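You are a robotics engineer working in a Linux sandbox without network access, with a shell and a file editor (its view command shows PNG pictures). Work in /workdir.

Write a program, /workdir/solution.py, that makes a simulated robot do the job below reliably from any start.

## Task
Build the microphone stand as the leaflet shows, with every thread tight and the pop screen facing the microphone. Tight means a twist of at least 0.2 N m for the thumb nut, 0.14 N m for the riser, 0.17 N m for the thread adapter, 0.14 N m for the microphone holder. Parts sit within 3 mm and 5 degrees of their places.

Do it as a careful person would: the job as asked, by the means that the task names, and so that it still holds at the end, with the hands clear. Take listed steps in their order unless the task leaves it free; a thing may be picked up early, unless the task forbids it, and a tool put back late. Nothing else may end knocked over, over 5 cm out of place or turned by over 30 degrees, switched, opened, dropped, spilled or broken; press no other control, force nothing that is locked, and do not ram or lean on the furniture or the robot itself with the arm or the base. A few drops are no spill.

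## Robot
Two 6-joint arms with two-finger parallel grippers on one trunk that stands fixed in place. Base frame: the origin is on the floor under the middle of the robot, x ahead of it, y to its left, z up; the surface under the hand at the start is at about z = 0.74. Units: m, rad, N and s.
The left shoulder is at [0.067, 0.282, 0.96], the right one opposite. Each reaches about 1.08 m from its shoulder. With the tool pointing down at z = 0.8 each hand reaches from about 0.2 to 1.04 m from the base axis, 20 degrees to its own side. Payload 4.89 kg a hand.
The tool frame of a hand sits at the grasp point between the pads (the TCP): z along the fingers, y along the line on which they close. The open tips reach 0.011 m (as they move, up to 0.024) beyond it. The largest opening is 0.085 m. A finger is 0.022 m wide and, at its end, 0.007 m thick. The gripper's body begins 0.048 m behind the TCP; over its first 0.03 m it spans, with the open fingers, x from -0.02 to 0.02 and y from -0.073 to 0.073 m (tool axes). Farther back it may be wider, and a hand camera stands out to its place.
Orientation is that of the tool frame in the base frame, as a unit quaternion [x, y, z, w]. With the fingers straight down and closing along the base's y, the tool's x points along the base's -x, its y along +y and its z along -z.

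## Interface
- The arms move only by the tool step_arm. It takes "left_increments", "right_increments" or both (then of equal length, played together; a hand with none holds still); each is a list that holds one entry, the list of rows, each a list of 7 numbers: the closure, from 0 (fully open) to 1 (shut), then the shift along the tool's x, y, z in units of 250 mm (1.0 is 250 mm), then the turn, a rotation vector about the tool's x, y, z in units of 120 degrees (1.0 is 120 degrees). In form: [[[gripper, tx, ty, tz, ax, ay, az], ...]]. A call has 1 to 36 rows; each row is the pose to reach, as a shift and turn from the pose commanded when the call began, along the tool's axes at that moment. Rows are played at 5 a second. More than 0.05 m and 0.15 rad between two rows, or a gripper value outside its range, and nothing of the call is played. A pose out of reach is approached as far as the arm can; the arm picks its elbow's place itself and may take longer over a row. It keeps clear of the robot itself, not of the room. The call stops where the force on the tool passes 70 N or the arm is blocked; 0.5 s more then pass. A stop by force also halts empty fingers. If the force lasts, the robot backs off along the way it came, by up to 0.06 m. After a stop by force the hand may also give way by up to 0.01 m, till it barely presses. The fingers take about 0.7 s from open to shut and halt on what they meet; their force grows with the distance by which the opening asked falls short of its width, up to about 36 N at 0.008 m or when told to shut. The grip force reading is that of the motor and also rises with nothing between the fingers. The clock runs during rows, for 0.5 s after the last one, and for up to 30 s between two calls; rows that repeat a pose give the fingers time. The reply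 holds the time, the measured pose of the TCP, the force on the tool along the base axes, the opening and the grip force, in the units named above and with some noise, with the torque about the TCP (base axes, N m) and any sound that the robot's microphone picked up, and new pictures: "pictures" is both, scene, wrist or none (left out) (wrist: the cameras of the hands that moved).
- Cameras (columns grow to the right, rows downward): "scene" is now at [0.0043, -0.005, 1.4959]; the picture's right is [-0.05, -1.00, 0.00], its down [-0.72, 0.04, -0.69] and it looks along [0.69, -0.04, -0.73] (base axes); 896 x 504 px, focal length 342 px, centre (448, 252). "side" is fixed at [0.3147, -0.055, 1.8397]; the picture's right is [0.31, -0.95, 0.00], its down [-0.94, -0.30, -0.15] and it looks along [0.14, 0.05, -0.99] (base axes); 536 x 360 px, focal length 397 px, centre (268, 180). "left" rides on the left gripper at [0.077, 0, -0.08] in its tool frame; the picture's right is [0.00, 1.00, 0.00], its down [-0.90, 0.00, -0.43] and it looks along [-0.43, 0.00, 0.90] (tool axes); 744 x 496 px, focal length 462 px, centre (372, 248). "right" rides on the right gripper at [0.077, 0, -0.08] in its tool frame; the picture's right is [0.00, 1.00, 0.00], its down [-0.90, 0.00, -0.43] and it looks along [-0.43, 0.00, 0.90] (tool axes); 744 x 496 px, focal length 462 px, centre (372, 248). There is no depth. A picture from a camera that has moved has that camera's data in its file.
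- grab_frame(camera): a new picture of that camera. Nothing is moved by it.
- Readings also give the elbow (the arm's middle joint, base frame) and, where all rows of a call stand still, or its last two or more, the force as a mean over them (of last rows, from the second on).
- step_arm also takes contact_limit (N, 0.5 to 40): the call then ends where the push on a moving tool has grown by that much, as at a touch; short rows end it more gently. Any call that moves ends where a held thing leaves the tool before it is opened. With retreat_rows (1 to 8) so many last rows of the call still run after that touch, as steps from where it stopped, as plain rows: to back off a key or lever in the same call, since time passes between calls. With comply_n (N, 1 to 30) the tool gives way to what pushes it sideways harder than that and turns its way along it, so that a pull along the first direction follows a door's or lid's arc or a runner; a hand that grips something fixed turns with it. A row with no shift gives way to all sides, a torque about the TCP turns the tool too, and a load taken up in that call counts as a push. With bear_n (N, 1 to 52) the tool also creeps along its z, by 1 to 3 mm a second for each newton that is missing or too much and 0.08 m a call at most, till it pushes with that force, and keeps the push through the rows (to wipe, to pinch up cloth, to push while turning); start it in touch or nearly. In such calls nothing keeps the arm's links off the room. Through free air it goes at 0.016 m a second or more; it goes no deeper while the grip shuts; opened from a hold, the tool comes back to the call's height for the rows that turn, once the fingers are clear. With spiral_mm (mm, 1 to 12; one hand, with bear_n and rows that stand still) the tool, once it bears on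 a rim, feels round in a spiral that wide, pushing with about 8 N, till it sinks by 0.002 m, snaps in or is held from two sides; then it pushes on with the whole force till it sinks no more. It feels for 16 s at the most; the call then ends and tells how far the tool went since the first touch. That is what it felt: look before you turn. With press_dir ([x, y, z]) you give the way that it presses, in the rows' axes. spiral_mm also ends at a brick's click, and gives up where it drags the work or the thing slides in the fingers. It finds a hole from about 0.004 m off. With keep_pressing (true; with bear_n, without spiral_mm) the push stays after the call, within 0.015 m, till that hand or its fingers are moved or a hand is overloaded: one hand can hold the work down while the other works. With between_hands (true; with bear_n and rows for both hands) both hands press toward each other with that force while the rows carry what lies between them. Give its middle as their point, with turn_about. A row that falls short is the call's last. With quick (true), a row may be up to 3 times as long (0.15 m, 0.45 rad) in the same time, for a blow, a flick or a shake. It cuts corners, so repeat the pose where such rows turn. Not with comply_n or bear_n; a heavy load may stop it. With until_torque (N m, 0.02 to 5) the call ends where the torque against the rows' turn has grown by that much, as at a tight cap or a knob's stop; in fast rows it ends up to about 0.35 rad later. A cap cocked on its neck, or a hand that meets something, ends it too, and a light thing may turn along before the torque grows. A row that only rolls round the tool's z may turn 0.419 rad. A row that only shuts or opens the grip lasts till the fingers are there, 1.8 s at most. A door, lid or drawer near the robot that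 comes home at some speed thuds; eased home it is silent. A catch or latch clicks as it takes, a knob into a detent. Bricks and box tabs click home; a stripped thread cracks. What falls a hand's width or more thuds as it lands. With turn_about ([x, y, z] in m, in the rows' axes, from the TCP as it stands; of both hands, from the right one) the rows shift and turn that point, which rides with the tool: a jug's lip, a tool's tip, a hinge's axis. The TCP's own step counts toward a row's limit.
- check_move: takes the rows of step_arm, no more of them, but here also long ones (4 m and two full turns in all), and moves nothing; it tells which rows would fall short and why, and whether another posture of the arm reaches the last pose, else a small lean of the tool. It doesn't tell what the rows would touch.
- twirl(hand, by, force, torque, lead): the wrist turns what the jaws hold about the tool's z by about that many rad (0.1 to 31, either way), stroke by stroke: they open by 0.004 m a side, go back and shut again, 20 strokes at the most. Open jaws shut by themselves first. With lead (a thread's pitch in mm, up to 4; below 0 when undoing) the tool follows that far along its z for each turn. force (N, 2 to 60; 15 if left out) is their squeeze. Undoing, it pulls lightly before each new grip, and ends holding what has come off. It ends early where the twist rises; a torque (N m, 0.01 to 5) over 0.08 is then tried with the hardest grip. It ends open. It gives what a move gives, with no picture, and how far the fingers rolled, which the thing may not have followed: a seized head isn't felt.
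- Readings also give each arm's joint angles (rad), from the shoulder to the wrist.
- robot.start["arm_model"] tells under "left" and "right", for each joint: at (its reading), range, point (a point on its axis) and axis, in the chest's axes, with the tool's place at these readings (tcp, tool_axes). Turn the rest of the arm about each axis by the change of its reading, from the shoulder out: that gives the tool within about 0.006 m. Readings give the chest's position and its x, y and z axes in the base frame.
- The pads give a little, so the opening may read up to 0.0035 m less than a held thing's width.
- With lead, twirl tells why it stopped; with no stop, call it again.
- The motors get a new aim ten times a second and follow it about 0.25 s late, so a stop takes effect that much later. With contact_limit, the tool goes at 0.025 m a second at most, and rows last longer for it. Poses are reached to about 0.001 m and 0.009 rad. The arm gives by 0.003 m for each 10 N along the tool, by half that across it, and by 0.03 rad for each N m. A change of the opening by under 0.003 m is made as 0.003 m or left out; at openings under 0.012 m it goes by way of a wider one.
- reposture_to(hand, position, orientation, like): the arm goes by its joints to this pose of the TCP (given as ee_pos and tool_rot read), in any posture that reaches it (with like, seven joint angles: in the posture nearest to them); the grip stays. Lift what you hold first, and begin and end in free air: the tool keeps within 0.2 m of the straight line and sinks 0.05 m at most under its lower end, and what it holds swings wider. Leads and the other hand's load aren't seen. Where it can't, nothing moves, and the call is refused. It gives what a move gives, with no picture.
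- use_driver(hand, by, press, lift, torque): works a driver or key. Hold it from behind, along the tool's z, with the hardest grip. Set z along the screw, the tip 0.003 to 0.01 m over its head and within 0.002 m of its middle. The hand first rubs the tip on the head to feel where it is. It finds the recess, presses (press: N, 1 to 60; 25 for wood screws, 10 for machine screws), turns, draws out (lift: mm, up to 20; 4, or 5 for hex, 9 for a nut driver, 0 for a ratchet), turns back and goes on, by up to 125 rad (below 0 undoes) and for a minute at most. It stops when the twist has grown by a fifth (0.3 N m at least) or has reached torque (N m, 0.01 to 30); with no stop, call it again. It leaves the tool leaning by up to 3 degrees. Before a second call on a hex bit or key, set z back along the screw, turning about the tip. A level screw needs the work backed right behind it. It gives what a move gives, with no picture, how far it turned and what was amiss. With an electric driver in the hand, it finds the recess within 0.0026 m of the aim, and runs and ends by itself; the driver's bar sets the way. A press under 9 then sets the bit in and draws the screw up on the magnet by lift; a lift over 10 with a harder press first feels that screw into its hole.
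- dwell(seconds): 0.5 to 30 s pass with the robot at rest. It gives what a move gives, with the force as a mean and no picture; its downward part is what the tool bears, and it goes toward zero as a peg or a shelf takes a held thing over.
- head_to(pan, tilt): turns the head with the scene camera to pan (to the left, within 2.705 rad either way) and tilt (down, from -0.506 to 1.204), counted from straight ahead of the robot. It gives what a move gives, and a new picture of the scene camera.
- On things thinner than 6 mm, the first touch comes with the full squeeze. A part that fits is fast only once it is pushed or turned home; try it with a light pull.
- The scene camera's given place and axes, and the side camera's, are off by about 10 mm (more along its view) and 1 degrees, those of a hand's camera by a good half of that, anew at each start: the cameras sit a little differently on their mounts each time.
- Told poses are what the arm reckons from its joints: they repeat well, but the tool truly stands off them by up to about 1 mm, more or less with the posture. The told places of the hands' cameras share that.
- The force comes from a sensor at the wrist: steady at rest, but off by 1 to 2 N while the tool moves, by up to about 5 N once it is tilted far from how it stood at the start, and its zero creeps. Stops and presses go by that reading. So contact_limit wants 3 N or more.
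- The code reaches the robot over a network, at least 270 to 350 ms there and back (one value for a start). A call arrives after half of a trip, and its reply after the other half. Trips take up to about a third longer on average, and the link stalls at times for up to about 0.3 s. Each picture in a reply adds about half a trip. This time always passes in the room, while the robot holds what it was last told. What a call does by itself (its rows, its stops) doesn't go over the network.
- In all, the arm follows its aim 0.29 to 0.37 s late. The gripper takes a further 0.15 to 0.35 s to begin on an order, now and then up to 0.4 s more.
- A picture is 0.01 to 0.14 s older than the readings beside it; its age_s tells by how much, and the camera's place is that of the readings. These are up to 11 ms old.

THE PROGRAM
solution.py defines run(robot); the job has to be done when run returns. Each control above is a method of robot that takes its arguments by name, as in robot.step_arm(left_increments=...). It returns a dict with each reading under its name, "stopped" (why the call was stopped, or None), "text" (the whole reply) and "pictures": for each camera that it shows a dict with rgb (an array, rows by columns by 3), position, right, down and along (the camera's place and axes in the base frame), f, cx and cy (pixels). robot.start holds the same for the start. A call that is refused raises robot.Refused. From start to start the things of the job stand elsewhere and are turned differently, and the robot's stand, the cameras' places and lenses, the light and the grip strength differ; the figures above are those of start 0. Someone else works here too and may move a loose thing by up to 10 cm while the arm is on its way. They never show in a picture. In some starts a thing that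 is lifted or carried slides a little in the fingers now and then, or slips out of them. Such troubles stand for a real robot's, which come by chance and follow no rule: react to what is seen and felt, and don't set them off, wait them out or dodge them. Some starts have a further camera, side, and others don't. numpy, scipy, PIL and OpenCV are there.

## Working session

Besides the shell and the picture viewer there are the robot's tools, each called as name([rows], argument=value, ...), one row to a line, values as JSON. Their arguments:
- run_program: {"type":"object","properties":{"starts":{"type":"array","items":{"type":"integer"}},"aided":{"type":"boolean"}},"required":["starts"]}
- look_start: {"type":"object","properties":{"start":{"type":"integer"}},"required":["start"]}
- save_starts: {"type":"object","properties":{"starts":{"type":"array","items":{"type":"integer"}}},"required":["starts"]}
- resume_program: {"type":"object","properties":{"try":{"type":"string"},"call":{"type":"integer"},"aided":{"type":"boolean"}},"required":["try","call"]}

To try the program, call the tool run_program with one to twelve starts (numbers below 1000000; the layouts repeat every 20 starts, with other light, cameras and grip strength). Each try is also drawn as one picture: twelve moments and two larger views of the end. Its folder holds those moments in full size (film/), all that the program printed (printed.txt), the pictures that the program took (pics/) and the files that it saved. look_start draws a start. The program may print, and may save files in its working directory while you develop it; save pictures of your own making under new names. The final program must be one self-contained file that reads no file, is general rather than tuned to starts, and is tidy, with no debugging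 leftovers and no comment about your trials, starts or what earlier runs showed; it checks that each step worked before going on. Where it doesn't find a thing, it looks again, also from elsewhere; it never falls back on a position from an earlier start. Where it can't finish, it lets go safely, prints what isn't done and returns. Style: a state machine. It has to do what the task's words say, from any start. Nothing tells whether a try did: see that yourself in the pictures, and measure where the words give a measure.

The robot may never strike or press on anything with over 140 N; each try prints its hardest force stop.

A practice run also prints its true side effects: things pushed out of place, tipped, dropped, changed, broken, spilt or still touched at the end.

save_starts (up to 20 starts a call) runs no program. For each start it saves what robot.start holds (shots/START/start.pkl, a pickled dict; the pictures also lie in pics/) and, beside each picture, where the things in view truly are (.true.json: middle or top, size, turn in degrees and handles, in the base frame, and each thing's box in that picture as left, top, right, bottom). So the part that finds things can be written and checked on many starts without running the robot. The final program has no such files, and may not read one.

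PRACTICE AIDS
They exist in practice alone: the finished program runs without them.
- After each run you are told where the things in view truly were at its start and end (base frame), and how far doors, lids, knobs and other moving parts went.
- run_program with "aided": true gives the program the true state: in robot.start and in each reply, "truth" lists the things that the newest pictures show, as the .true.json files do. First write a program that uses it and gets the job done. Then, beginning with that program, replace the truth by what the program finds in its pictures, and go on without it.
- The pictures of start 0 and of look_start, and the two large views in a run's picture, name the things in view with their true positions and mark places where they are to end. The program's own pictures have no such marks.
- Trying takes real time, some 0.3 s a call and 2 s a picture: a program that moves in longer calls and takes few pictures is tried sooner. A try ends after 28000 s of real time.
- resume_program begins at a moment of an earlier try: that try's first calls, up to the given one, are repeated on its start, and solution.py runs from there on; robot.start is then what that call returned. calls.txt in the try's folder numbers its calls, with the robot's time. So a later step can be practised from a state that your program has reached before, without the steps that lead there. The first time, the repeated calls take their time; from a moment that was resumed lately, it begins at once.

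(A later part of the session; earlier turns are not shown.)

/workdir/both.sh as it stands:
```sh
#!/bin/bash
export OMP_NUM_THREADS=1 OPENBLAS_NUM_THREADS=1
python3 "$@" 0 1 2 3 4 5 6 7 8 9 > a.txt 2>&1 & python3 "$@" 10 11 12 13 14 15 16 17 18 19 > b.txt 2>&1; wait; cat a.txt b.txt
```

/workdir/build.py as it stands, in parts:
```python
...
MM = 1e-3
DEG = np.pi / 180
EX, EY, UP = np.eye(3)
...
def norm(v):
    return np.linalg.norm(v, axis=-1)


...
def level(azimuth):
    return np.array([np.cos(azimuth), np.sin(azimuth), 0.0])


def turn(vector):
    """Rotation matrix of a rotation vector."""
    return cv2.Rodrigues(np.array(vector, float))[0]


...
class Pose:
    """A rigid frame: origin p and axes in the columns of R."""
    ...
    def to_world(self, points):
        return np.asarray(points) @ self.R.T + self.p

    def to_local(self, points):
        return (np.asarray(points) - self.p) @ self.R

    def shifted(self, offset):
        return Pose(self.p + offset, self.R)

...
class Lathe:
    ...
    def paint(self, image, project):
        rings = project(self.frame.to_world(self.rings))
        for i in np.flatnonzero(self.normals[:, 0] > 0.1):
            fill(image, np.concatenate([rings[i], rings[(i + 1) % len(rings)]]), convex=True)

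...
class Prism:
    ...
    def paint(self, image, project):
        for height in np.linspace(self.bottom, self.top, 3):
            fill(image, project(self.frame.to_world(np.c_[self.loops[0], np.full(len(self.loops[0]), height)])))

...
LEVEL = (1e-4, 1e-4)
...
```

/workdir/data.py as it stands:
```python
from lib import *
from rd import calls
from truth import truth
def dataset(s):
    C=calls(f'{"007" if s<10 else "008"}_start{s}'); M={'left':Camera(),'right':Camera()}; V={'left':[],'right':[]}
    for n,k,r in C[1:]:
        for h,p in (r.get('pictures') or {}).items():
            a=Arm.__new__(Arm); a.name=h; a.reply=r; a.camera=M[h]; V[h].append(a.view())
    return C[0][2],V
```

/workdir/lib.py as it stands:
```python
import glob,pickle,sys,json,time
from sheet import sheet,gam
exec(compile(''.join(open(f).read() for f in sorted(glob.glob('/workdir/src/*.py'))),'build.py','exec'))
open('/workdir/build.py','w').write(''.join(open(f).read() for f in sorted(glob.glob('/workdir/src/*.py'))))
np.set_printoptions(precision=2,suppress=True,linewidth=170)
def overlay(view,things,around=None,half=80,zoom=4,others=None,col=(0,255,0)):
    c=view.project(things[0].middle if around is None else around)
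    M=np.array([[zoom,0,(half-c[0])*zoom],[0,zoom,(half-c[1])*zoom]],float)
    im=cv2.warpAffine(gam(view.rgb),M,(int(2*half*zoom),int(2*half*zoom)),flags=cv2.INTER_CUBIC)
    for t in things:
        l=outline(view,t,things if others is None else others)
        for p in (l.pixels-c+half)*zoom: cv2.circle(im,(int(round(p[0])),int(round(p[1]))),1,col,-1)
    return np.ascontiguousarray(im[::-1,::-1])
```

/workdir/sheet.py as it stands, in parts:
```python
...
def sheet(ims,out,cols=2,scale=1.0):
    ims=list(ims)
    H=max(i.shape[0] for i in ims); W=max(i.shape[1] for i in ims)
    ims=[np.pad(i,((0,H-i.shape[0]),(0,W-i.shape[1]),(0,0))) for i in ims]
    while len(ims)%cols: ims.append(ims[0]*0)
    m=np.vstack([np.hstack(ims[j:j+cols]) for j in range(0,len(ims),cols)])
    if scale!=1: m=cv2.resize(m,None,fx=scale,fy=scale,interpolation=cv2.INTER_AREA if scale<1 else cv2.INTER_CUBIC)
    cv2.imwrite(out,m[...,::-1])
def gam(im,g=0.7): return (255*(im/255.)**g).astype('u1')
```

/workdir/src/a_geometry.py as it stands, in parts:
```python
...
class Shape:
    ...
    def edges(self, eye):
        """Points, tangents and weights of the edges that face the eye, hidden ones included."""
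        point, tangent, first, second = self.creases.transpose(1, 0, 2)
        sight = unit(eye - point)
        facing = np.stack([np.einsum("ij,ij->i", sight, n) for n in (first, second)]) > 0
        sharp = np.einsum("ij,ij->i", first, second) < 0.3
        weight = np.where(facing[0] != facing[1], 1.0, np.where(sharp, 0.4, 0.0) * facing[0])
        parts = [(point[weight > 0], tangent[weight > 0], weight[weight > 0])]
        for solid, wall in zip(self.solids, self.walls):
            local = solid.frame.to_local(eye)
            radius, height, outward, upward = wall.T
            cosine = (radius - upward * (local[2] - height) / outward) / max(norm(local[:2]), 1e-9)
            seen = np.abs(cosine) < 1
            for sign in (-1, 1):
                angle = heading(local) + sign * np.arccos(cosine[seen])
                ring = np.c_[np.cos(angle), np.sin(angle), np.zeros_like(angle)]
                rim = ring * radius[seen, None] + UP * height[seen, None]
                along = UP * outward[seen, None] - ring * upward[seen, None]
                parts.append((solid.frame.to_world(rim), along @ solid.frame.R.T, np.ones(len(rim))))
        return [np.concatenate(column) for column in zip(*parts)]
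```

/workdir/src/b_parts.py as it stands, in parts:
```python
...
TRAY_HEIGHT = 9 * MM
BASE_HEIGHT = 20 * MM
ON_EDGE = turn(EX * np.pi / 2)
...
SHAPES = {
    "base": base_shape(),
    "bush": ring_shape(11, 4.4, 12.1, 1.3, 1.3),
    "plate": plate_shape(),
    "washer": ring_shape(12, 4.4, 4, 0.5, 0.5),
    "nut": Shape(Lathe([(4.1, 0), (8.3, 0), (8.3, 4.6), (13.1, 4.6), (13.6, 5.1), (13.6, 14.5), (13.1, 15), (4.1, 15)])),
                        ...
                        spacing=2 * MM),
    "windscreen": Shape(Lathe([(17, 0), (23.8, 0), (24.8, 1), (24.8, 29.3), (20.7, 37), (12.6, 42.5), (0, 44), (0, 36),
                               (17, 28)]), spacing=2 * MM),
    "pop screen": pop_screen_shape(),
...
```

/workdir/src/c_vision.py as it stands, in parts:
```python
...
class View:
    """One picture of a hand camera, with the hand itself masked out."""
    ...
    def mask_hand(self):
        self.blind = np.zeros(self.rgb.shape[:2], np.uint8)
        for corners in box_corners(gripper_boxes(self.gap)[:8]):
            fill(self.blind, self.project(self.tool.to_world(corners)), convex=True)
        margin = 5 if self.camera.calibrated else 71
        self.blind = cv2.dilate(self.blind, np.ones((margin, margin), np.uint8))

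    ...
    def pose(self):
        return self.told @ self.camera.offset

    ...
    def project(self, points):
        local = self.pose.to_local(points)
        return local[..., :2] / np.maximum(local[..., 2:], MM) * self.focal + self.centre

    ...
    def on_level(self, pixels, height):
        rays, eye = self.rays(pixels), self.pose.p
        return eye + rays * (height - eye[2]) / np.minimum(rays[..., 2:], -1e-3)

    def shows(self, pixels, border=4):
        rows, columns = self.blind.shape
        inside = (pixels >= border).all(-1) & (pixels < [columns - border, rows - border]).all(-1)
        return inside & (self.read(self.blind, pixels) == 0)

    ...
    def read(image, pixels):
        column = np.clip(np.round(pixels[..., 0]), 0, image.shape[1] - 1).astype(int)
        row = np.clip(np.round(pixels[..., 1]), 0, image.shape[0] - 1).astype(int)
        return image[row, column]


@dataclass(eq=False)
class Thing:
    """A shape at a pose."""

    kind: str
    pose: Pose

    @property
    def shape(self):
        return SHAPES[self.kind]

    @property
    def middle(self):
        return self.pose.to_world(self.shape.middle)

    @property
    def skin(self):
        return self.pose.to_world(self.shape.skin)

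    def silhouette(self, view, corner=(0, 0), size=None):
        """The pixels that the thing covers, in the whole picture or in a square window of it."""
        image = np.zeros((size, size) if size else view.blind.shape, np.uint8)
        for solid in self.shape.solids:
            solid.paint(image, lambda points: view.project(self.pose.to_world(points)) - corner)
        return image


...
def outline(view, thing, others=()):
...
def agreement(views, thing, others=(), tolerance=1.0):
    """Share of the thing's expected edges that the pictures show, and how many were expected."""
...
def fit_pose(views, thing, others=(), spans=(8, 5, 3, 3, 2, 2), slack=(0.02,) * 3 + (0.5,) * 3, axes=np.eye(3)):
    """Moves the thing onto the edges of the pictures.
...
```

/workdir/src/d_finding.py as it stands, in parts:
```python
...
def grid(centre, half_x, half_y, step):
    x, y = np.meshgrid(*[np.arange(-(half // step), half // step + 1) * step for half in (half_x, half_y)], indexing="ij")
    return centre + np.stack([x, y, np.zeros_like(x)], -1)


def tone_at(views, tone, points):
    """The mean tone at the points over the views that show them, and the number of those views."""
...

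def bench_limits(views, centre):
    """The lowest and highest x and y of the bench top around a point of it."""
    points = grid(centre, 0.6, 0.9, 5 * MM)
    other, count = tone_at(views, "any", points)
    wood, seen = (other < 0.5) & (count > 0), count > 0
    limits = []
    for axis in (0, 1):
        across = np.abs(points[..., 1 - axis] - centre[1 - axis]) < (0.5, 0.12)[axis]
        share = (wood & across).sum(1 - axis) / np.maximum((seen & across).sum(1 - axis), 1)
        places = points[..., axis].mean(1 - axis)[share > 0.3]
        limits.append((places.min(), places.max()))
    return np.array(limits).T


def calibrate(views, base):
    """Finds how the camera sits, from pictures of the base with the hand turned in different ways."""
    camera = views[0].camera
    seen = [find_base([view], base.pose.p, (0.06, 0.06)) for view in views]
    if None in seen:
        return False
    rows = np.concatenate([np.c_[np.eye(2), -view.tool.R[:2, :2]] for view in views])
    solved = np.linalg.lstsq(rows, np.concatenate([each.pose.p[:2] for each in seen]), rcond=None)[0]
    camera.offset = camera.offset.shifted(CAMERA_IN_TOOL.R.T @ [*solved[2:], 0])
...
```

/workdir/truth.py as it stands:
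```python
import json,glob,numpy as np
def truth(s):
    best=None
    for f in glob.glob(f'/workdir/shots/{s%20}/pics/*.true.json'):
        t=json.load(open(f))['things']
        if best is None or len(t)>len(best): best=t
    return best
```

```bash
cd /workdir && python3 - <<'E'
s=open('src/b_parts.py').read()
s=s.replace("(17, 0), (23.8, 0), (24.8, 1), (24.8, 29.3), (20.7, 37), (12.6, 42.5), (0, 44), (0, 36),\n                               (17, 28)]","(17, 0), (23.8, 0), (24.8, 1), (24.8, 29.3), (20.7, 37), (12.6, 42.5), (0, 44), (0, 29),\n                               (17, 29)]")
s+='''

@dataclass(frozen=True)
class Part:
    """How a kind of part looks and is handled, in millimetres."""

    tone: str
    width: float  # between the fingers
    band: tuple  # the heights between which it has that width
    tips: tuple  # heights of the finger tips for a grip from above, best first
    entry: float  # how far above its seat it meets what it goes on
    reversible: bool = False
    torque: float = 0.0  # N m to which its thread is tightened


PARTS = {
    "bush": Part("red", 22, (1.3, 10.8), (3, 5, 7), 43, reversible=True),
    "plate": Part("grey", 26, (7, 19), (8, 11, 14), 31),
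    "washer": Part("grey", 24, (0.5, 3.5), (-1.5, 0.8), 13, reversible=True),
    "nut": Part("brass", 27, (5, 14.5), (4, 6.5, 9), 7.5, torque=0.3),
    "riser": Part("grey", 22.6, (8, 30), (14, 19, 24), 4.9, torque=0.22),
    "collar": Part("blue", 30, (0.8, 4.4), (-1.5, 0.8), 14, reversible=True),
    "adapter": Part("brass", 22.4, (1, 17), (4, 7, 10), 4.8, torque=0.26),
    "holder": Part("grey", 32, (14, 36.8), (15, 20, 26), 4.8, torque=0.22),
    "microphone": Part("grey", 34, (67.6, 89.8), (66, 72, 78), 23),
    "windscreen": Part("blue", 50, (1, 29), (12, 16, 20), 29),
    "pop screen": Part("grey", 6.5, (164, 232), (210,), 16),
}
'''
open('src/b_parts.py','w').write(s)
s=open('src/c_vision.py').read()
a=s.index('    def silhouette('); b=s.index('@dataclass\nclass Outline')
s=s[:a]+'''    def silhouette(self, view, size, corner=(0, 0), scale=1.0):
        """The pixels that the thing covers, in a window of the scaled picture."""
        image = np.zeros(size, np.uint8)
        for solid in self.shape.solids:
            solid.paint(image, lambda points: view.project(self.pose.to_world(points)) * scale - corner)
        return image


'''+s[b:]
open('src/c_vision.py','w').write(s.rstrip('\n')+'\n')
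E
cat > src/d_parts.py <<'E'


# ------------------------------------------------------------------------------------------------
# Finding the loose parts
# ------------------------------------------------------------------------------------------------

def attitudes(kind):
    """Orientations spread over the ways in which a part may stand, lean or lie."""
    if kind == "plate":
        return [turn(UP * yaw) @ turn(EX * flip) for yaw in np.arange(0, 120, 8) * DEG for flip in (0, np.pi)]
    if kind == "pop screen":
        return [turn(UP * yaw) @ ON_EDGE for yaw in np.arange(0, 360, 4) * DEG]
    found = []
    for tilt in np.arange(0, 91 if PARTS[kind].reversible else 181, 30) * DEG:
        count = min(1 + int(np.sin(tilt) * 2 * np.pi * SHAPES[kind].reach / (7 * MM)), 30)
        found += [turn(level(2 * np.pi * k / count) * tilt) for k in range(count)]
    return found


class Evidence:
    """What a view says for and against a part of each tone, pixel by pixel, at half its size."""

    SCALE = 0.5

    def __init__(self, view, bench):
        self.view = view
        rows, columns = (np.array(view.blind.shape) * self.SCALE).astype(int)
        pixels = np.stack(np.meshgrid(np.arange(columns), np.arange(rows)), -1) / self.SCALE
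        self.open = view.shows(pixels, 1) & bench.holds(view.on_level(pixels, bench.height), 8 * MM)
        tones = {name: cv2.pyrDown(tone.astype(np.float32))[:rows, :columns] for name, tone in view.tones.items()}
        self.gains = {name: tone - 1.5 * (1 - tones["any"]) for name, tone in tones.items()}

    def cover(self, thing):
        return thing.silhouette(self.view, self.open.shape, scale=self.SCALE)

    def explain(self, thing, margin=1):
        self.open &= cv2.dilate(self.cover(thing), np.ones((2 * margin + 1,) * 2, np.uint8)) == 0

    def votes(self, tone, points):
        pixels = self.view.project(points)
        shown = self.view.shows(pixels, 1) & View.read(self.open, pixels * self.SCALE)
        return View.read(self.view.tones[tone], pixels) * shown, shown

    def gain(self, thing, offsets):
        """The area that the thing would explain, less what speaks against it, at each of the offsets."""
        view, middle = self.view, thing.middle
        depth = view.pose.to_local(middle)[2]
        centre = view.project(middle) * self.SCALE
        if depth < 2 * thing.shape.reach or (np.abs(centre - view.centre * self.SCALE) > view.centre * 0.7).any():
            return np.zeros(len(offsets))
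        pixel = depth / (view.focal * self.SCALE)
        shifts = view.project(middle + offsets) * self.SCALE - centre
        half, margin = int(1.35 * thing.shape.reach / pixel) + 2, int(np.abs(shifts).max()) + 1
        centre = np.round(centre)
        template = thing.silhouette(view, (2 * half + 1,) * 2, centre - half, self.SCALE).astype(np.float32)
        window = np.c_[np.eye(2), half + margin - centre]
        gains, shown = [cv2.warpAffine(image, window, (2 * (half + margin) + 1,) * 2, flags=cv2.INTER_NEAREST)
                        for image in (self.gains[PARTS[thing.kind].tone], self.open.view(np.uint8))]
        response = cv2.matchTemplate(gains * shown, template, cv2.TM_CCORR)
        return View.read(response, shifts + margin) * pixel ** 2

    def fill(self, thing):
        """How many of the thing's open pixels have its tone, and how many there are."""
        covered = (self.cover(thing) > 0) & self.open
        return np.array([(self.gains[PARTS[thing.kind].tone][covered] > -0.25).sum(), covered.sum()])


def slide(evidence, thing, offsets):
    """The thing at the offset where it explains most, and how much that is."""
    gains = sum(each.gain(thing, offsets) for each in evidence)
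    return Thing(thing.kind, thing.pose.shifted(offsets[gains.argmax()])), gains.max()


def cube(half, step, heights):
    return (grid(np.zeros(3), half, half, step)[:, :, None] + np.outer(heights, UP)).reshape(-1, 3)


def polish(evidence, thing):
    """Turns and shifts the thing in small steps while that explains more."""
    nearby = cube(4.1 * MM, MM, np.arange(-4, 5) * MM)
    best, gain = slide(evidence, thing, nearby)
    for step in np.array([6, 6, 3, 3, 1.5]) * MM / max(thing.shape.reach, 25 * MM):
        for axis in best.pose.R.T[:2 if thing.shape.round else 3]:
            turned = [Thing(thing.kind, best.pose.turned(turn(axis * step * sign), best.middle)) for sign in (-1, 1)]
            best, gain = max([(best, gain)] + [slide(evidence, each, nearby) for each in turned], key=lambda e: e[1])
    return best


def identify(evidence, kinds, spot, known):
    """The part that best explains a spot of colour, or None."""
    guesses = {}
    for kind in kinds:
        shape = SHAPES[kind]
        offsets = cube(9 * MM + 0.6 * shape.reach, 2 * MM + shape.reach / 60, np.arange(0, 31, 3) * MM)
        for rotation in attitudes(kind):
            origin = np.r_[(spot - rotation @ shape.middle)[:2], spot[2] - (shape.skin @ rotation[2]).min()]
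            guess = slide(evidence, Thing(kind, Pose(origin, rotation)), offsets)
            group = kind, round(Pose(R=rotation).tilt / (60 * DEG) + 0.1)
            guesses[group] = max(guess, guesses.get(group, guess), key=lambda each: each[1])
    ranked = sorted(guesses.values(), key=lambda each: -each[1])
    views, best, best_score = [each.view for each in evidence], None, 0.0
    for thing, gain in ranked[:5]:
        if gain > 0.6 * ranked[0][1] > 0:
            thing = fit_pose(views, polish(evidence, thing), known, spans=(4, 3, 3, 2, 2, 2), slack=(0.004,) * 3 + (0.2,) * 3)
            filled, area = sum(each.fill(thing) for each in evidence)
            thing.support = agreement(views, thing, known)[0]
            score = slide(evidence, thing, np.zeros((1, 3)))[1] * thing.support
            if DEBUG: print('    ',thing.kind,round(thing.pose.tilt/DEG),'gain %.0f fill %.2f n %d ag %.2f score %.0f'%(gain*1e6,filled/max(area,1),area,thing.support,score*1e6))
            if filled > 0.7 * area and area > 60 and thing.support > 0.35 and score > best_score:
                best, best_score = thing, score
    return best


def find_parts(views, kinds, bench, known, centre, half):
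    """The parts of these kinds around the centre that the views show besides the known things."""
    evidence = [Evidence(view, bench) for view in views]
    for each, thing in product(evidence, known):
        each.explain(thing, 3 if thing.kind == "leaflet" else 1)
    floor = grid(centre, *half, 3 * MM)
    floor[..., 2] = bench.height
    for base in (thing for thing in known if thing.kind == "base"):
        floor[..., 2] += BASE_HEIGHT * (norm(floor - base.pose.p) < 70 * MM)
    points = floor[:, :, None] + np.outer(np.arange(3, 40, 5) * MM, UP)
    found = []
    for tone in ("red", "blue", "brass", "grey"):
        candidates = [kind for kind in kinds if PARTS[kind].tone == tone]
        untried = np.ones(floor.shape[:2], bool)
        for _ in range(16 * bool(candidates)):
            votes, shown = np.sum([each.votes(tone, points) for each in evidence], 0)
            strength = cv2.GaussianBlur(votes / np.maximum(shown, min(len(views), 2)), (0, 0), 2).max(-1) * untried
            if strength.max() < 0.4:
                break
            spot = floor[np.unravel_index(strength.argmax(), strength.shape)]
            if DEBUG: print('  ',tone,spot,round(strength.max(),2))
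            thing = identify(evidence, candidates, spot, known + found)
            untried &= norm(floor - spot) > 12 * MM
            if thing:
                found.append(thing)
                for each in evidence:
                    each.explain(thing)
    return found
DEBUG=False
E
python3 - <<'E'
s=open('/workdir/src/d_finding.py').read()
a=s.index('def bench_limits('); b=s.index('def calibrate(')
s=s[:a]+'''@dataclass
class Bench:
    height: float
    low: np.ndarray
    high: np.ndarray

    def holds(self, points, margin=0.0):
        return ((points[..., :2] > self.low + margin) & (points[..., :2] < self.high - margin)).all(-1)


def find_bench(views, centre):
    """The bench top around a point of it."""
    points = grid(centre, 0.6, 0.9, 5 * MM)
    other, count = tone_at(views, "any", points)
    wood, seen = (other < 0.5) & (count > 0), count > 0
    limits = []
    for axis in (0, 1):
        across = np.abs(points[..., 1 - axis] - centre[1 - axis]) < (0.5, 0.12)[axis]
        share = (wood & across).sum(1 - axis) / np.maximum((seen & across).sum(1 - axis), 1)
        places = points[..., axis].mean(1 - axis)[share > 0.3]
        limits.append((places.min(), places.max()))
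    return Bench(centre[2], *np.array(limits).T)


'''+s[b:]
open('/workdir/src/d_finding.py','w').write(s)
s=open('/workdir/src/c_vision.py').read()
s=s.replace('''    kind: str
    pose: Pose

    @property
    def shape''','''    kind: str
    pose: Pose
    support: float = 0.0

    @property
    def shape''').replace('"""A shape at a pose."""','"""A shape at a pose, with the share of its edges that the pictures showed there."""')
open('/workdir/src/c_vision.py','w').write(s)
E
cat > t_det.py <<'E'
from data import *
import lib
def load(s):
    st,V=dataset(s); cams,things,lim=pickle.load(open(f'cal/{s}.pkl','rb'))
    for h,(p,R,z,w) in zip(V,cams):
        c=V[h][0].camera; c.offset=Pose(p,R); c.zoom=z; c.wood=w; c.calibrated=True
        for v in V[h]: v.mask_hand()
    T=[Thing(k,Pose(p,R)) for k,p,R in things]
    return st,V,T,Bench(T[0].pose.p[2],*lim)
def draw(v,things):
    im=gam(v.rgb).copy()
    for t in things:
        for p in outline(v,t,things).pixels: im[int(round(p[1])),int(round(p[0]))]=(0,255,0)
    return im
if __name__=='__main__':
  args=sys.argv[1:]
  if args[0]=='d': lib.DEBUG=True; args=args[1:]
  for s in map(int,args):
    st,V,T,bench=load(s); base,lt,rt,leaf=T; t0=time.time(); out=[]
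    pop=Thing('pop screen',rt.pose@Pose([.085,.03,.009],turn(-UP*np.pi/2))); p0=pop.pose
    fit_pose(V['right'][5:8],pop,spans=(10,6,4,3,3,2),slack=(.003,.003,.001,.03,.03,.1)); ag=agreement(V['right'][5:8],pop)[0]
    kinds=[k for k in PARTS if k!='pop screen']; ims=[]
    for h,tr in (('left',lt),('right',rt)):
        f=find_parts(V[h][5:8],kinds,bench,[base,leaf,pop],tr.pose.p,(.22,.22)); out+=f
        ims+=[draw(v,f+[pop,leaf]) for v in V[h][5:7]]
    sheet(ims,f'v/det{s}.png')
    from collections import Counter
    want=Counter({k:1 for k in kinds}); want.update(bush=5,washer=2,nut=2); got=Counter(t.kind for t in out)
    print(s,f'{time.time()-t0:.0f}s pop {ag:.2f} {pop.pose.tilt/DEG:.1f}','MISSING',dict(want-got),'EXTRA',dict(got-want),' '.join(f'{t.kind[:3]}:{t.pose.tilt/DEG:.0f}/{(t.skin[:,2].min()-bench.height)*1e3:.0f}/{t.support*100:.0f}' for t in out))
    pickle.dump([(t.kind,t.pose.p,t.pose.R) for t in out+[pop]],open(f'cal/parts{s}.pkl','wb'))
E
python3 t_det.py d 3
```

```text
   red [0.64 0.45 0.74] 0.88
     bush 78 gain 1014 fill 0.89 n 447 ag 0.75 score 747
     bush 5 gain 1008 fill 0.86 n 469 ag 0.92 score 883
     bush 4 gain 976 fill 0.84 n 477 ag 0.93 score 868
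   red [0.52 0.31 0.74] 0.84
     bush 1 gain 1039 fill 0.91 n 523 ag 0.95 score 978
     bush 54 gain 1017 fill 0.91 n 504 ag 0.72 score 731
     bush 103 gain 961 fill 0.92 n 449 ag 0.67 score 632
   red [0.46 0.23 0.74] 0.8
     bush 26 gain 1044 fill 0.89 n 619 ag 0.74 score 773
     bush 24 gain 1043 fill 0.90 n 600 ag 0.80 score 835
     bush 85 gain 949 fill 0.90 n 526 ag 0.61 score 590
   red [0.46 0.29 0.74] 0.8
     bush 1 gain 1020 fill 0.90 n 580 ag 0.92 score 962
     bush 37 gain 980 fill 0.89 n 582 ag 0.77 score 780
     bush 80 gain 934 fill 0.92 n 479 ag 0.54 score 508
   red [0.52 0.23 0.74] 0.8
     bush 28 gain 987 fill 0.88 n 571 ag 0.77 score 740
     bush 8 gain 958 fill 0.88 n 582 ag 0.90 score 866
     bush 74 gain 884 fill 0.89 n 489 ag 0.67 score 592
   red [0.45 0.49 0.74] 0.67
     bush 6 gain 398 fill 0.77 n 179 ag 0.97 score 340
     bush 82 gain 354 fill 0.78 n 178 ag 0.78 score 275
     bush 7 gain 350 fill 0.78 n 176 ag 0.97 score 354
   brass [0.62 0.41 0.74] 0.97
     nut 1 gain 1866 fill 0.97 n 689 ag 0.85 score 1559
     nut 49 gain 1860 fill 0.96 n 690 ag 0.73 score 1329
     nut 172 gain 1850 fill 0.96 n 686 ag 0.57 score 1011
     nut 130 gain 1792 fill 0.96 n 681 ag 0.61 score 1081
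     adapter 125 gain 1712 fill 0.98 n 605 ag 0.61 score 1017
   brass [0.52 0.41 0.74] 0.95
     nut 10 gain 1798 fill 0.96 n 718 ag 0.83 score 1384
     nut 173 gain 1769 fill 0.96 n 729 ag 0.57 score 942
     nut 140 gain 1723 fill 0.96 n 725 ag 0.56 score 921
     nut 7 gain 1723 fill 0.97 n 727 ag 0.83 score 1410
     adapter 126 gain 1661 fill 0.96 n 655 ag 0.59 score 931
   brass [0.52 0.47 0.74] 0.88
     nut 50 gain 772 fill 0.91 n 537 ag 0.88 score 888
     nut 132 gain 642 fill 0.84 n 552 ag 0.55 score 448
     adapter 42 gain 532 fill 0.78 n 591 ag 0.53 score 334
     nut 128 gain 524 fill 0.87 n 527 ag 0.56 score 500
   grey [0.65 0.23 0.74] 1.0
     plate 0 gain 11452 fill 0.95 n 5393 ag 0.85 score 10090
     plate 180 gain 8822 fill 0.96 n 5381 ag 0.84 score 11079
   grey [0.52 0.35 0.74] 0.69
     washer 9 gain 745 fill 0.85 n 519 ag 0.82 score 609
     washer 10 gain 715 fill 0.85 n 520 ag 0.82 score 610
   grey [0.57 0.36 0.74] 0.68
     washer 10 gain 773 fill 0.85 n 486 ag 0.78 score 571
     washer 11 gain 705 fill 0.84 n 490 ag 0.76 score 552
   grey [0.46 0.35 0.74] 0.66
     washer 8 gain 726 fill 0.82 n 562 ag 0.82 score 562
     washer 8 gain 649 fill 0.81 n 567 ag 0.81 score 562
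   blue [ 0.57 -0.28  0.74] 1.0
     windscreen 1 gain 5918 fill 0.98 n 2251 ag 0.91 score 5221
     windscreen 178 gain 5767 fill 0.98 n 2225 ag 0.62 score 3741
     windscreen 101 gain 5610 fill 0.95 n 2227 ag 0.45 score 2442
     windscreen 1 gain 5428 fill 0.98 n 2251 ag 0.91 score 5211
   blue [ 0.47 -0.18  0.74] 0.74
     collar 6 gain 1642 fill 0.92 n 846 ag 0.87 score 1352
     collar 6 gain 1474 fill 0.93 n 839 ag 0.88 score 1358
   brass [ 0.65 -0.28  0.74] 0.9
     adapter 5 gain 1148 fill 0.88 n 546 ag 0.84 score 945
     adapter 172 gain 1096 fill 0.88 n 544 ag 0.79 score 932
     nut 99 gain 1072 fill 0.81 n 578 ag 0.52 score 493
     adapter 13 gain 1054 fill 0.88 n 532 ag 0.69 score 780
     nut 34 gain 972 fill 0.80 n 561 ag 0.47 score 420
   grey [ 0.46 -0.08  0.74] 0.98
     riser 16 gain 1953 fill 0.93 n 1092 ag 0.38 score 703
     riser 164 gain 1947 fill 0.94 n 1028 ag 0.37 score 741
     riser 17 gain 1916 fill 0.94 n 1066 ag 0.38 score 715
     holder 166 gain 1790 fill 0.77 n 1636 ag 0.40 score 578
     holder 11 gain 1729 fill 0.79 n 1581 ag 0.55 score 944
   grey [ 0.45 -0.14  0.74] 0.94
     riser 80 gain 1814 fill 0.81 n 1363 ag 0.71 score 1259
     riser 81 gain 1712 fill 0.81 n 1371 ag 0.73 score 1281
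     washer 20 gain 1454 fill 0.95 n 625 ag 0.35 score 478
     washer 14 gain 1424 fill 0.95 n 613 ag 0.32 score 434
     riser 120 gain 1189 fill 0.82 n 1223 ag 0.36 score 613
   grey [ 0.48 -0.27  0.74] 0.91
     microphone 1 gain 3551 fill 0.82 n 2446 ag 0.85 score 2804
     microphone 176 gain 2699 fill 0.81 n 2172 ag 0.37 score 964
3 14s pop 0.79 0.1 MISSING {} EXTRA {} bus:5/8/92 bus:1/8/95 bus:24/5/80 bus:1/8/92 bus:8/7/90 bus:7/-2/97 nut:1/9/85 nut:7/8/83 nut:50/-2/88 pla:180/-13/84 was:10/14/82 was:10/14/78 was:8/15/82 win:1/9/91 col:6/15/88 ada:5/9/84 hol:11/6/55 ris:81/6/73 mic:1/9/85
```

```bash
cd /workdir && cat > an12.py <<'E'
from t_det import *
s=int(sys.argv[1]); st,V,T,bench=load(s); P=[Thing(k,Pose(p,R)) for k,p,R in pickle.load(open(f'cal/parts{s}.pkl','rb'))]
ims=[]
for i in map(int,sys.argv[2:]):
    t=P[i]; h='left' if t.pose.p[1]>T[0].pose.p[1] else 'right'; half=int(t.shape.reach*1800+10)
    for v in V[h][5:8]:
        ims.append(overlay(v,[],around=t.middle,half=half,zoom=125/half)); ims.append(overlay(v,[t],half=half,zoom=125/half,others=P))
sheet(ims,'v/a.png',cols=6)
E
python3 an12.py 3 2 10 15 16 17 8
```

```text
(no output)
```

View /workdir/v/a.png

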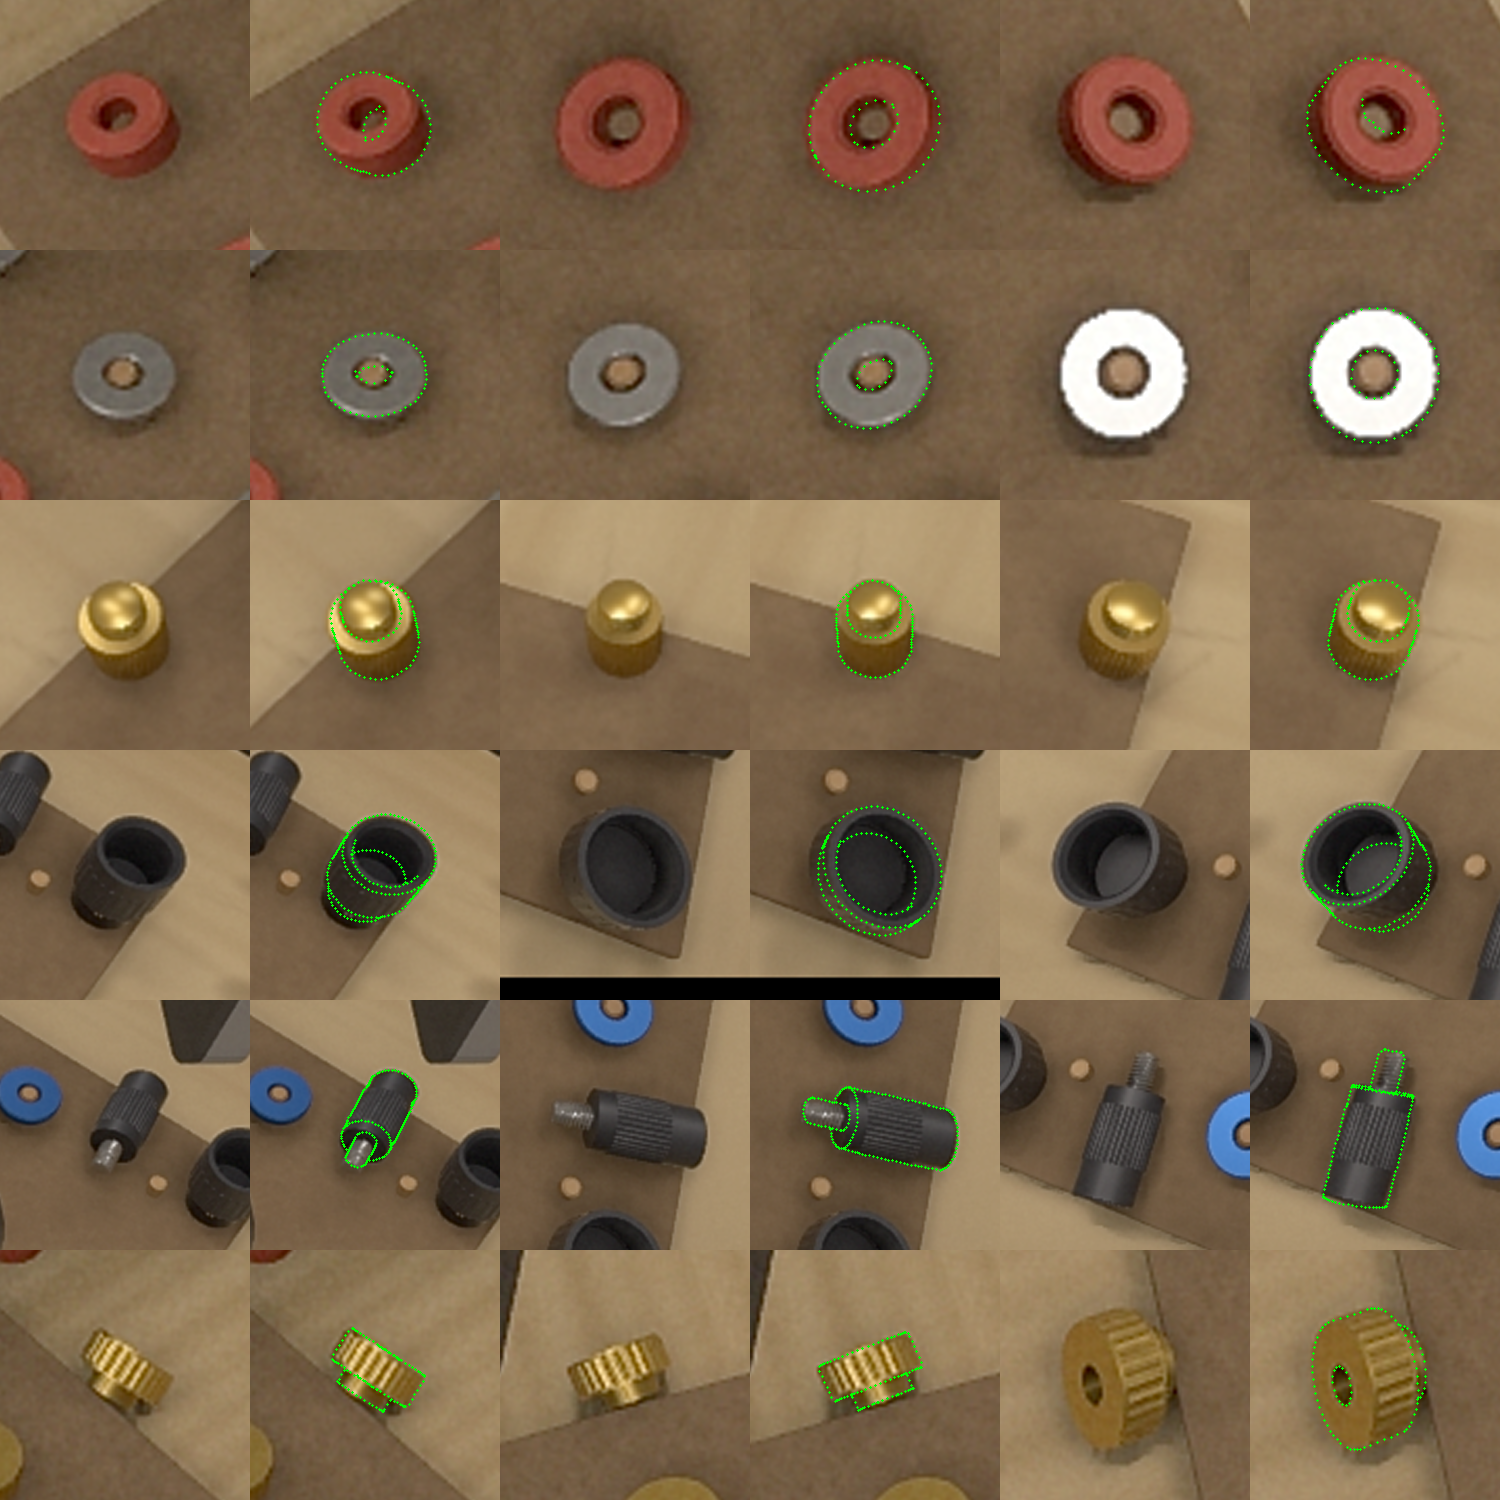

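```bash
cd /workdir && python3 - <<'E'
s=open('src/a_geometry.py').read()
s=s.replace('''        sharp = np.einsum("ij,ij->i", first, second) < 0.3
        weight = np.where(facing[0] != facing[1], 1.0, np.where(sharp, 0.4, 0.0) * facing[0])
''','''        bend = np.einsum("ij,ij->i", first, second)
        weight = np.where(facing[0] != facing[1], 1.0, (0.2 * (bend < 0.3) + 0.2 * (bend < 0.75)) * facing[0])
''')
open('src/a_geometry.py','w').write(s)
s=open('src/d_parts.py').read()
a=s.index('def polish('); b=s.index('def find_parts(')
s=s[:a]+'''def settle(views, guess, known, bench):
    """Fits of a guess to the edges: with its tilt kept, also set on a support, and then with its tilt free."""
    thing = fit_pose(views, Thing(guess.kind, guess.pose), known, (6, 4, 3), (0.004,) * 3 + (*LEVEL, 0.2))
    fits = []
    if abs(thing.pose.z[2]) > 0.99:
        underside = thing.skin[:, 2].min() - bench.height
        support = SUPPORTS[np.abs(SUPPORTS - underside).argmin()]
        if abs(support - underside) < 3.5 * MM:
            standing = Thing(thing.kind, thing.pose.shifted(UP * (support - underside)), standing=True)
            fits.append(fit_pose(views, standing, known, (3, 2, 2), (0.003, 0.003, 1e-5, *LEVEL, 0.1)))
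    fits.append(fit_pose(views, thing, known, (7, 5, 4, 3, 3, 2, 2), (0.004,) * 3 + (0.3,) * 3))
    for fit in fits:
        fit.match = agreement(views, fit, known)[0]
    return fits


def merit(thing, bench):
    """How believable a fit is; parts mostly stand flat, and never reach into the bench."""
    sunk = max(bench.height - thing.skin[:, 2].min() - 2 * MM, 0)
    return thing.match + 0.04 * thing.standing - 0.03 * sunk / MM


def identify(evidence, kinds, spot, known, bench):
    """The part that best explains a spot of colour, or None."""
    guesses = {}
    for kind in kinds:
        shape = SHAPES[kind]
        offsets = cube(9 * MM + 0.6 * shape.reach, 1.5 * MM + shape.reach / 50, np.arange(0, 31, 3) * MM)
        for rotation in attitudes(kind):
            origin = np.r_[(spot - rotation @ shape.middle)[:2], spot[2] - (shape.skin @ rotation[2]).min()]
            guess = slide(evidence, Thing(kind, Pose(origin, rotation)), offsets)
            group = kind, round(Pose(R=rotation).tilt, 2)
            guesses[group] = max(guess, guesses.get(group, guess), key=lambda each: each[1])
    most = max(gain for _, gain in guesses.values())
    best, best_score = None, 0.0
    for guess, gain in guesses.values():
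        for thing in settle([each.view for each in evidence], guess, known, bench) if gain > 0.65 * most > 0 else ():
            filled, area = sum(each.fill(thing) for each in evidence)
            score = merit(thing, bench) + 0.5 * slide(evidence, thing, np.zeros((1, 3)))[1] / most
            if DEBUG: print('    ',thing.kind,round(guess.pose.tilt/DEG),round(thing.pose.tilt/DEG),'S'*thing.standing,'gain %.0f fill %.2f n %d ag %.2f score %.2f'%(gain*1e6,filled/max(area,1),area,thing.match,score))
            if filled > 0.7 * area and area > 60 and thing.match > 0.4 and score > best_score:
                best, best_score = thing, score
    return best


'''+s[b:]
s=s.replace('identify(evidence, candidates, spot, known + found)','identify(evidence, candidates, spot, known + found, bench)')
s=s.replace('def attitudes(kind):','SUPPORTS = np.array([0, TRAY_HEIGHT, POST_HEIGHT, BASE_HEIGHT])\n\n\ndef attitudes(kind):')
open('src/d_parts.py','w').write(s)
s=open('src/b_parts.py').read()
s=s.replace('BASE_HEIGHT = 20 * MM','POST_HEIGHT = 16 * MM\nBASE_HEIGHT = 20 * MM')
open('src/b_parts.py','w').write(s)
s=open('src/c_vision.py').read()
s=s.replace("    support: float = 0.0\n","    match: float = 0.0  # the share of its edges that the pictures showed\n    standing: bool = False  # whether it rests flat on a level support\n").replace('"""A shape at a pose, with the share of its edges that the pictures showed there."""','"""A shape at a pose."""')
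open('src/c_vision.py','w').write(s)
s=open('t_det.py').read()
s=s.replace("{t.support*100:.0f}","{t.match*100:.0f}").replace("{t.pose.tilt/DEG:.0f}/{(t.skin","""{"S"*t.standing}{t.pose.tilt/DEG:.0f}/{(t.skin""").replace("(t.kind,t.pose.p,t.pose.R) for t in out+[pop]","(t.kind,t.pose.p,t.pose.R,t.match,t.standing) for t in out+[pop]")
open('t_det.py','w').write(s)
s=open('an12.py').read()
s=s.replace("Thing(k,Pose(p,R)) for k,p,R in","Thing(k,Pose(p,R),*o) for k,p,R,*o in")
open('an12.py','w').write(s)
E
time ./both.sh t_det.py
```

```text
0 18s pop 0.77 0.1 MISSING {'riser': 1} EXTRA {'washer': 1} bus:S0/9/84 bus:S0/9/84 bus:S0/9/85 bus:S0/9/84 bus:S0/9/82 bus:89/-2/87 nut:S0/9/90 nut:S0/-0/89 nut:44/-1/84 pla:S0/9/83 was:5/14/80 was:S0/16/80 was:8/15/83 win:S0/9/91 col:S0/16/79 ada:S0/9/85 hol:S0/9/81 was:28/35/51 mic:S0/9/80
1 18s pop 0.70 0.1 MISSING {'holder': 1} EXTRA {'washer': 1} bus:S0/9/85 bus:S0/9/85 bus:S0/-0/87 bus:S0/9/85 bus:S0/9/85 bus:S0/9/84 nut:S0/9/76 nut:13/-1/88 nut:89/4/59 pla:9/0/78 was:8/15/86 was:S0/16/84 was:6/15/84 win:S0/9/78 col:4/16/79 ada:90/-2/81 was:18/30/49 ris:90/9/74 mic:1/9/58
2 21s pop 0.80 0.1 MISSING {} EXTRA {} bus:S0/9/84 bus:S0/9/81 bus:38/-1/86 bus:S0/9/83 bus:S0/9/82 bus:S0/9/83 nut:S0/-0/90 nut:S0/-0/87 nut:89/-2/75 pla:5/9/76 was:5/15/86 was:5/15/87 was:S0/16/82 win:S0/9/79 col:S0/16/81 ada:S0/9/85 hol:S0/9/83 ris:90/9/79 mic:S0/9/70
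3 20s pop 0.78 0.1 MISSING {} EXTRA {} bus:S0/9/86 bus:S0/9/86 bus:S0/9/85 bus:S0/9/84 bus:S0/9/85 bus:S0/-0/90 nut:S0/9/85 nut:S0/9/84 nut:50/-2/87 pla:S0/9/84 was:8/15/80 was:10/14/77 was:S0/16/78 win:S0/9/89 col:S0/16/80 ada:S0/9/86 hol:S0/9/74 ris:90/8/80 mic:S0/9/82
4 20s pop 0.54 1.5 MISSING {'riser': 1} EXTRA {'washer': 1} bus:S0/9/75 bus:S0/9/74 bus:S0/0/77 bus:S0/9/75 bus:S0/9/75 bus:S0/9/78 nut:S0/9/77 nut:S0/0/73 nut:74/5/56 pla:S0/9/70 was:S0/16/81 was:S0/16/80 was:S0/16/79 win:S0/9/86 col:4/17/85 ada:176/2/76 hol:S0/9/72 was:24/37/55 mic:S0/9/75
5 18s pop 0.83 0.0 MISSING {} EXTRA {} bus:S0/9/80 bus:33/-1/87 bus:3/8/84 bus:2/8/84 bus:S0/9/82 bus:S0/9/80 nut:S0/9/86 nut:S0/-0/85 nut:S0/-0/86 pla:8/5/81 was:S0/16/80 was:S0/16/78 was:5/14/80 win:25/-1/92 col:S0/16/80 ada:S0/9/86 hol:S0/9/86 ris:90/-0/90 mic:S0/9/73
6 20s pop 0.73 0.1 MISSING {} EXTRA {} bus:1/7/87 bus:S0/9/82 bus:2/7/84 bus:2/7/87 bus:3/7/86 bus:2/7/85 nut:1/7/84 nut:1/-2/86 nut:S0/9/81 pla:0/15/81 was:6/14/86 was:3/14/83 was:3/14/83 win:S0/9/85 col:4/17/85 ada:S0/9/77 hol:S0/9/71 ris:89/8/72 mic:S0/9/73
7 20s pop 0.70 0.1 MISSING {} EXTRA {} bus:S0/9/85 bus:S0/9/85 bus:S0/9/85 bus:S0/9/85 bus:S0/9/86 bus:S0/9/84 nut:13/-1/93 nut:S0/-0/90 nut:S0/9/86 pla:S0/9/75 was:6/15/80 was:12/13/77 was:6/14/82 win:S0/9/75 col:5/16/78 ada:180/3/81 hol:S0/9/78 ris:90/8/69 mic:S0/9/57
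8 18s pop 0.83 0.2 MISSING {} EXTRA {} bus:S0/-0/89 bus:S0/9/86 bus:S0/9/86 bus:S0/9/84 bus:S0/9/86 bus:S0/9/85 nut:13/-0/92 nut:S0/9/87 nut:S0/9/82 pla:8/0/78 was:S0/16/77 was:5/15/79 was:9/15/79 win:2/9/92 col:S0/16/79 ada:S0/9/84 hol:S0/9/83 ris:90/9/82 mic:S0/9/71
9 61s pop 0.69 0.2 MISSING {'holder': 1} EXTRA {'riser': 1} bus:S0/9/85 bus:6/-1/86 bus:S0/9/82 bus:S0/9/84 bus:S0/9/82 bus:S0/9/84 nut:S0/9/85 nut:S0/0/89 nut:45/-1/81 pla:S0/16/81 was:S0/16/83 was:S0/16/77 was:S0/16/81 win:S0/9/87 col:3/17/84 ada:177/3/74 ris:147/2/46 ris:S0/9/72 mic:S0/9/55
10 19s pop 0.77 0.1 MISSING {} EXTRA {} bus:S0/9/82 bus:S0/9/82 bus:S0/9/81 bus:S0/9/83 bus:S0/9/83 bus:S0/9/83 nut:S0/9/85 nut:S0/-0/79 nut:13/-1/78 pla:S0/16/75 was:S0/16/83 was:S0/16/86 was:S0/16/83 win:1/9/95 col:S0/16/80 ada:S0/9/80 hol:S0/9/82 ris:90/8/80 mic:S0/9/77
11 19s pop 0.70 0.1 MISSING {} EXTRA {} bus:S0/9/83 bus:S0/9/87 bus:S0/9/86 bus:S0/0/88 bus:S0/9/84 bus:S0/9/84 nut:S0/0/87 nut:S0/9/89 nut:49/-1/85 pla:10/0/80 was:S0/16/81 was:4/16/83 was:S0/16/80 win:23/-1/82 col:4/17/85 ada:S0/9/83 hol:S0/9/77 ris:115/-1/49 mic:S0/9/57
12 21s pop 0.74 0.1 MISSING {} EXTRA {} bus:3/9/83 bus:S0/9/80 bus:S0/0/84 bus:S0/9/80 bus:S0/0/84 bus:S0/9/80 nut:3/10/81 nut:S0/0/79 nut:S0/0/76 pla:S0/9/72 was:S0/16/84 was:S0/16/83 was:3/16/87 win:S0/9/87 col:7/16/84 ada:179/3/79 hol:S0/9/79 ris:90/8/73 mic:S0/9/69
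13 21s pop 0.76 0.1 MISSING {} EXTRA {} bus:S0/9/86 bus:S0/-0/89 bus:S0/-0/88 bus:S0/9/85 bus:S0/9/85 bus:S0/9/85 nut:S0/9/88 nut:11/0/87 nut:S0/9/83 pla:S0/16/78 was:7/15/83 was:8/15/81 was:6/15/83 win:1/9/92 col:S0/16/81 ada:S0/9/84 hol:S0/9/82 ris:89/8/74 mic:S0/9/57
14 19s pop 0.68 0.1 MISSING {} EXTRA {} bus:S0/9/76 bus:S0/9/79 bus:S0/9/82 bus:S0/9/85 bus:S0/9/83 bus:3/-2/78 nut:S0/9/78 nut:S0/9/75 nut:49/-3/76 pla:7/8/70 was:7/14/88 was:S0/16/83 was:S0/16/86 win:2/9/91 col:4/17/85 ada:3/10/85 hol:S0/9/70 ris:89/8/66 mic:S0/9/50
15 19s pop 0.65 0.1 MISSING {} EXTRA {} bus:2/10/86 bus:1/1/90 bus:1/10/86 bus:1/1/89 bus:1/10/86 bus:2/10/87 nut:2/10/85 nut:4/10/88 nut:6/10/91 pla:S0/9/78 was:5/16/80 was:5/17/81 was:5/17/82 win:20/-2/83 col:S0/16/79 ada:S0/9/80 hol:S0/9/65 ris:90/8/66 mic:S0/9/61
16 20s pop 0.81 0.1 MISSING {} EXTRA {} bus:S0/9/85 bus:S0/9/84 bus:S0/9/84 bus:S0/9/84 bus:S0/9/83 bus:S0/9/83 nut:0/1/93 nut:S0/9/83 nut:S0/0/85 pla:S0/16/82 was:6/15/78 was:S0/16/76 was:10/15/76 win:29/-2/93 col:S0/16/79 ada:S0/9/85 hol:S0/9/81 ris:111/-1/61 mic:S0/9/68
17 18s pop 0.82 0.2 MISSING {'riser': 1} EXTRA {'washer': 1} bus:S0/9/82 bus:S0/-0/86 bus:S0/9/82 bus:S0/9/82 bus:S0/9/80 bus:S0/9/85 nut:S0/9/83 nut:S0/-0/86 nut:S0/9/81 pla:S0/9/83 was:S0/16/82 was:S0/16/79 was:S0/16/78 win:2/9/92 col:5/16/81 ada:S0/9/71 hol:S0/9/81 mic:S0/9/70 was:26/35/45
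18 17s pop 0.65 0.2 MISSING {'holder': 1} EXTRA {'washer': 1} bus:S0/9/87 bus:S0/9/85 bus:S0/9/84 bus:S0/9/85 bus:S0/9/85 bus:S0/9/85 nut:S0/9/85 nut:S0/9/86 nut:S0/9/86 pla:S0/16/78 was:S0/16/83 was:S0/16/80 was:7/15/87 win:S0/9/81 col:4/16/80 ada:S0/9/67 was:29/27/49 ris:90/8/65 mic:S0/9/49
19 18s pop 0.73 0.1 MISSING {} EXTRA {} bus:S0/9/87 bus:S0/-0/88 bus:S0/9/85 bus:S0/9/83 bus:S0/9/84 bus:S0/9/85 nut:S0/9/86 nut:S0/9/87 nut:S0/9/84 pla:S0/16/85 was:S0/16/77 was:7/15/78 was:S0/16/77 win:2/10/92 col:4/17/85 ada:178/4/79 hol:S0/9/64 ris:91/9/71 mic:S0/9/76
real	3m53.933s
user	7m3.112s
sys	0m0.665s
```

```bash
cd /workdir && cat > an13.py <<'E'
from t_det import *
ims=[]
for a in sys.argv[1:]:
    s,i=map(int,a.split(':')); st,V,T,bench=load(s); P=[Thing(k,Pose(p,R),*o) for k,p,R,*o in pickle.load(open(f'cal/parts{s}.pkl','rb'))]
    t=P[i]; h='left' if t.pose.p[1]>T[0].pose.p[1] else 'right'; half=int(max(t.shape.reach,.022)*1800+10)
    for v in V[h][5:8]:
        ims.append(overlay(v,[t],half=half,zoom=100/half,others=P))
    for v in V[h][5:8]:
        g=v.rgb; v.rgb=(np.stack([v.tones['brass'],v.tones['grey'],v.tones['any']],-1).clip(0,1)*255).astype('u1'); ims.append(overlay(v,[],around=t.middle,half=half,zoom=100/half)); v.rgb=g
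sheet(ims,'v/a.png',cols=6)
E
python3 an13.py 0:17 1:16 4:17 9:16 17:18 18:16 11:17 16:17; cp v/a.png v/b.png; python3 an13.py 4:15 7:15 9:15 12:15 19:15 1:8 4:8 18:15
```

```text
(no output)
```

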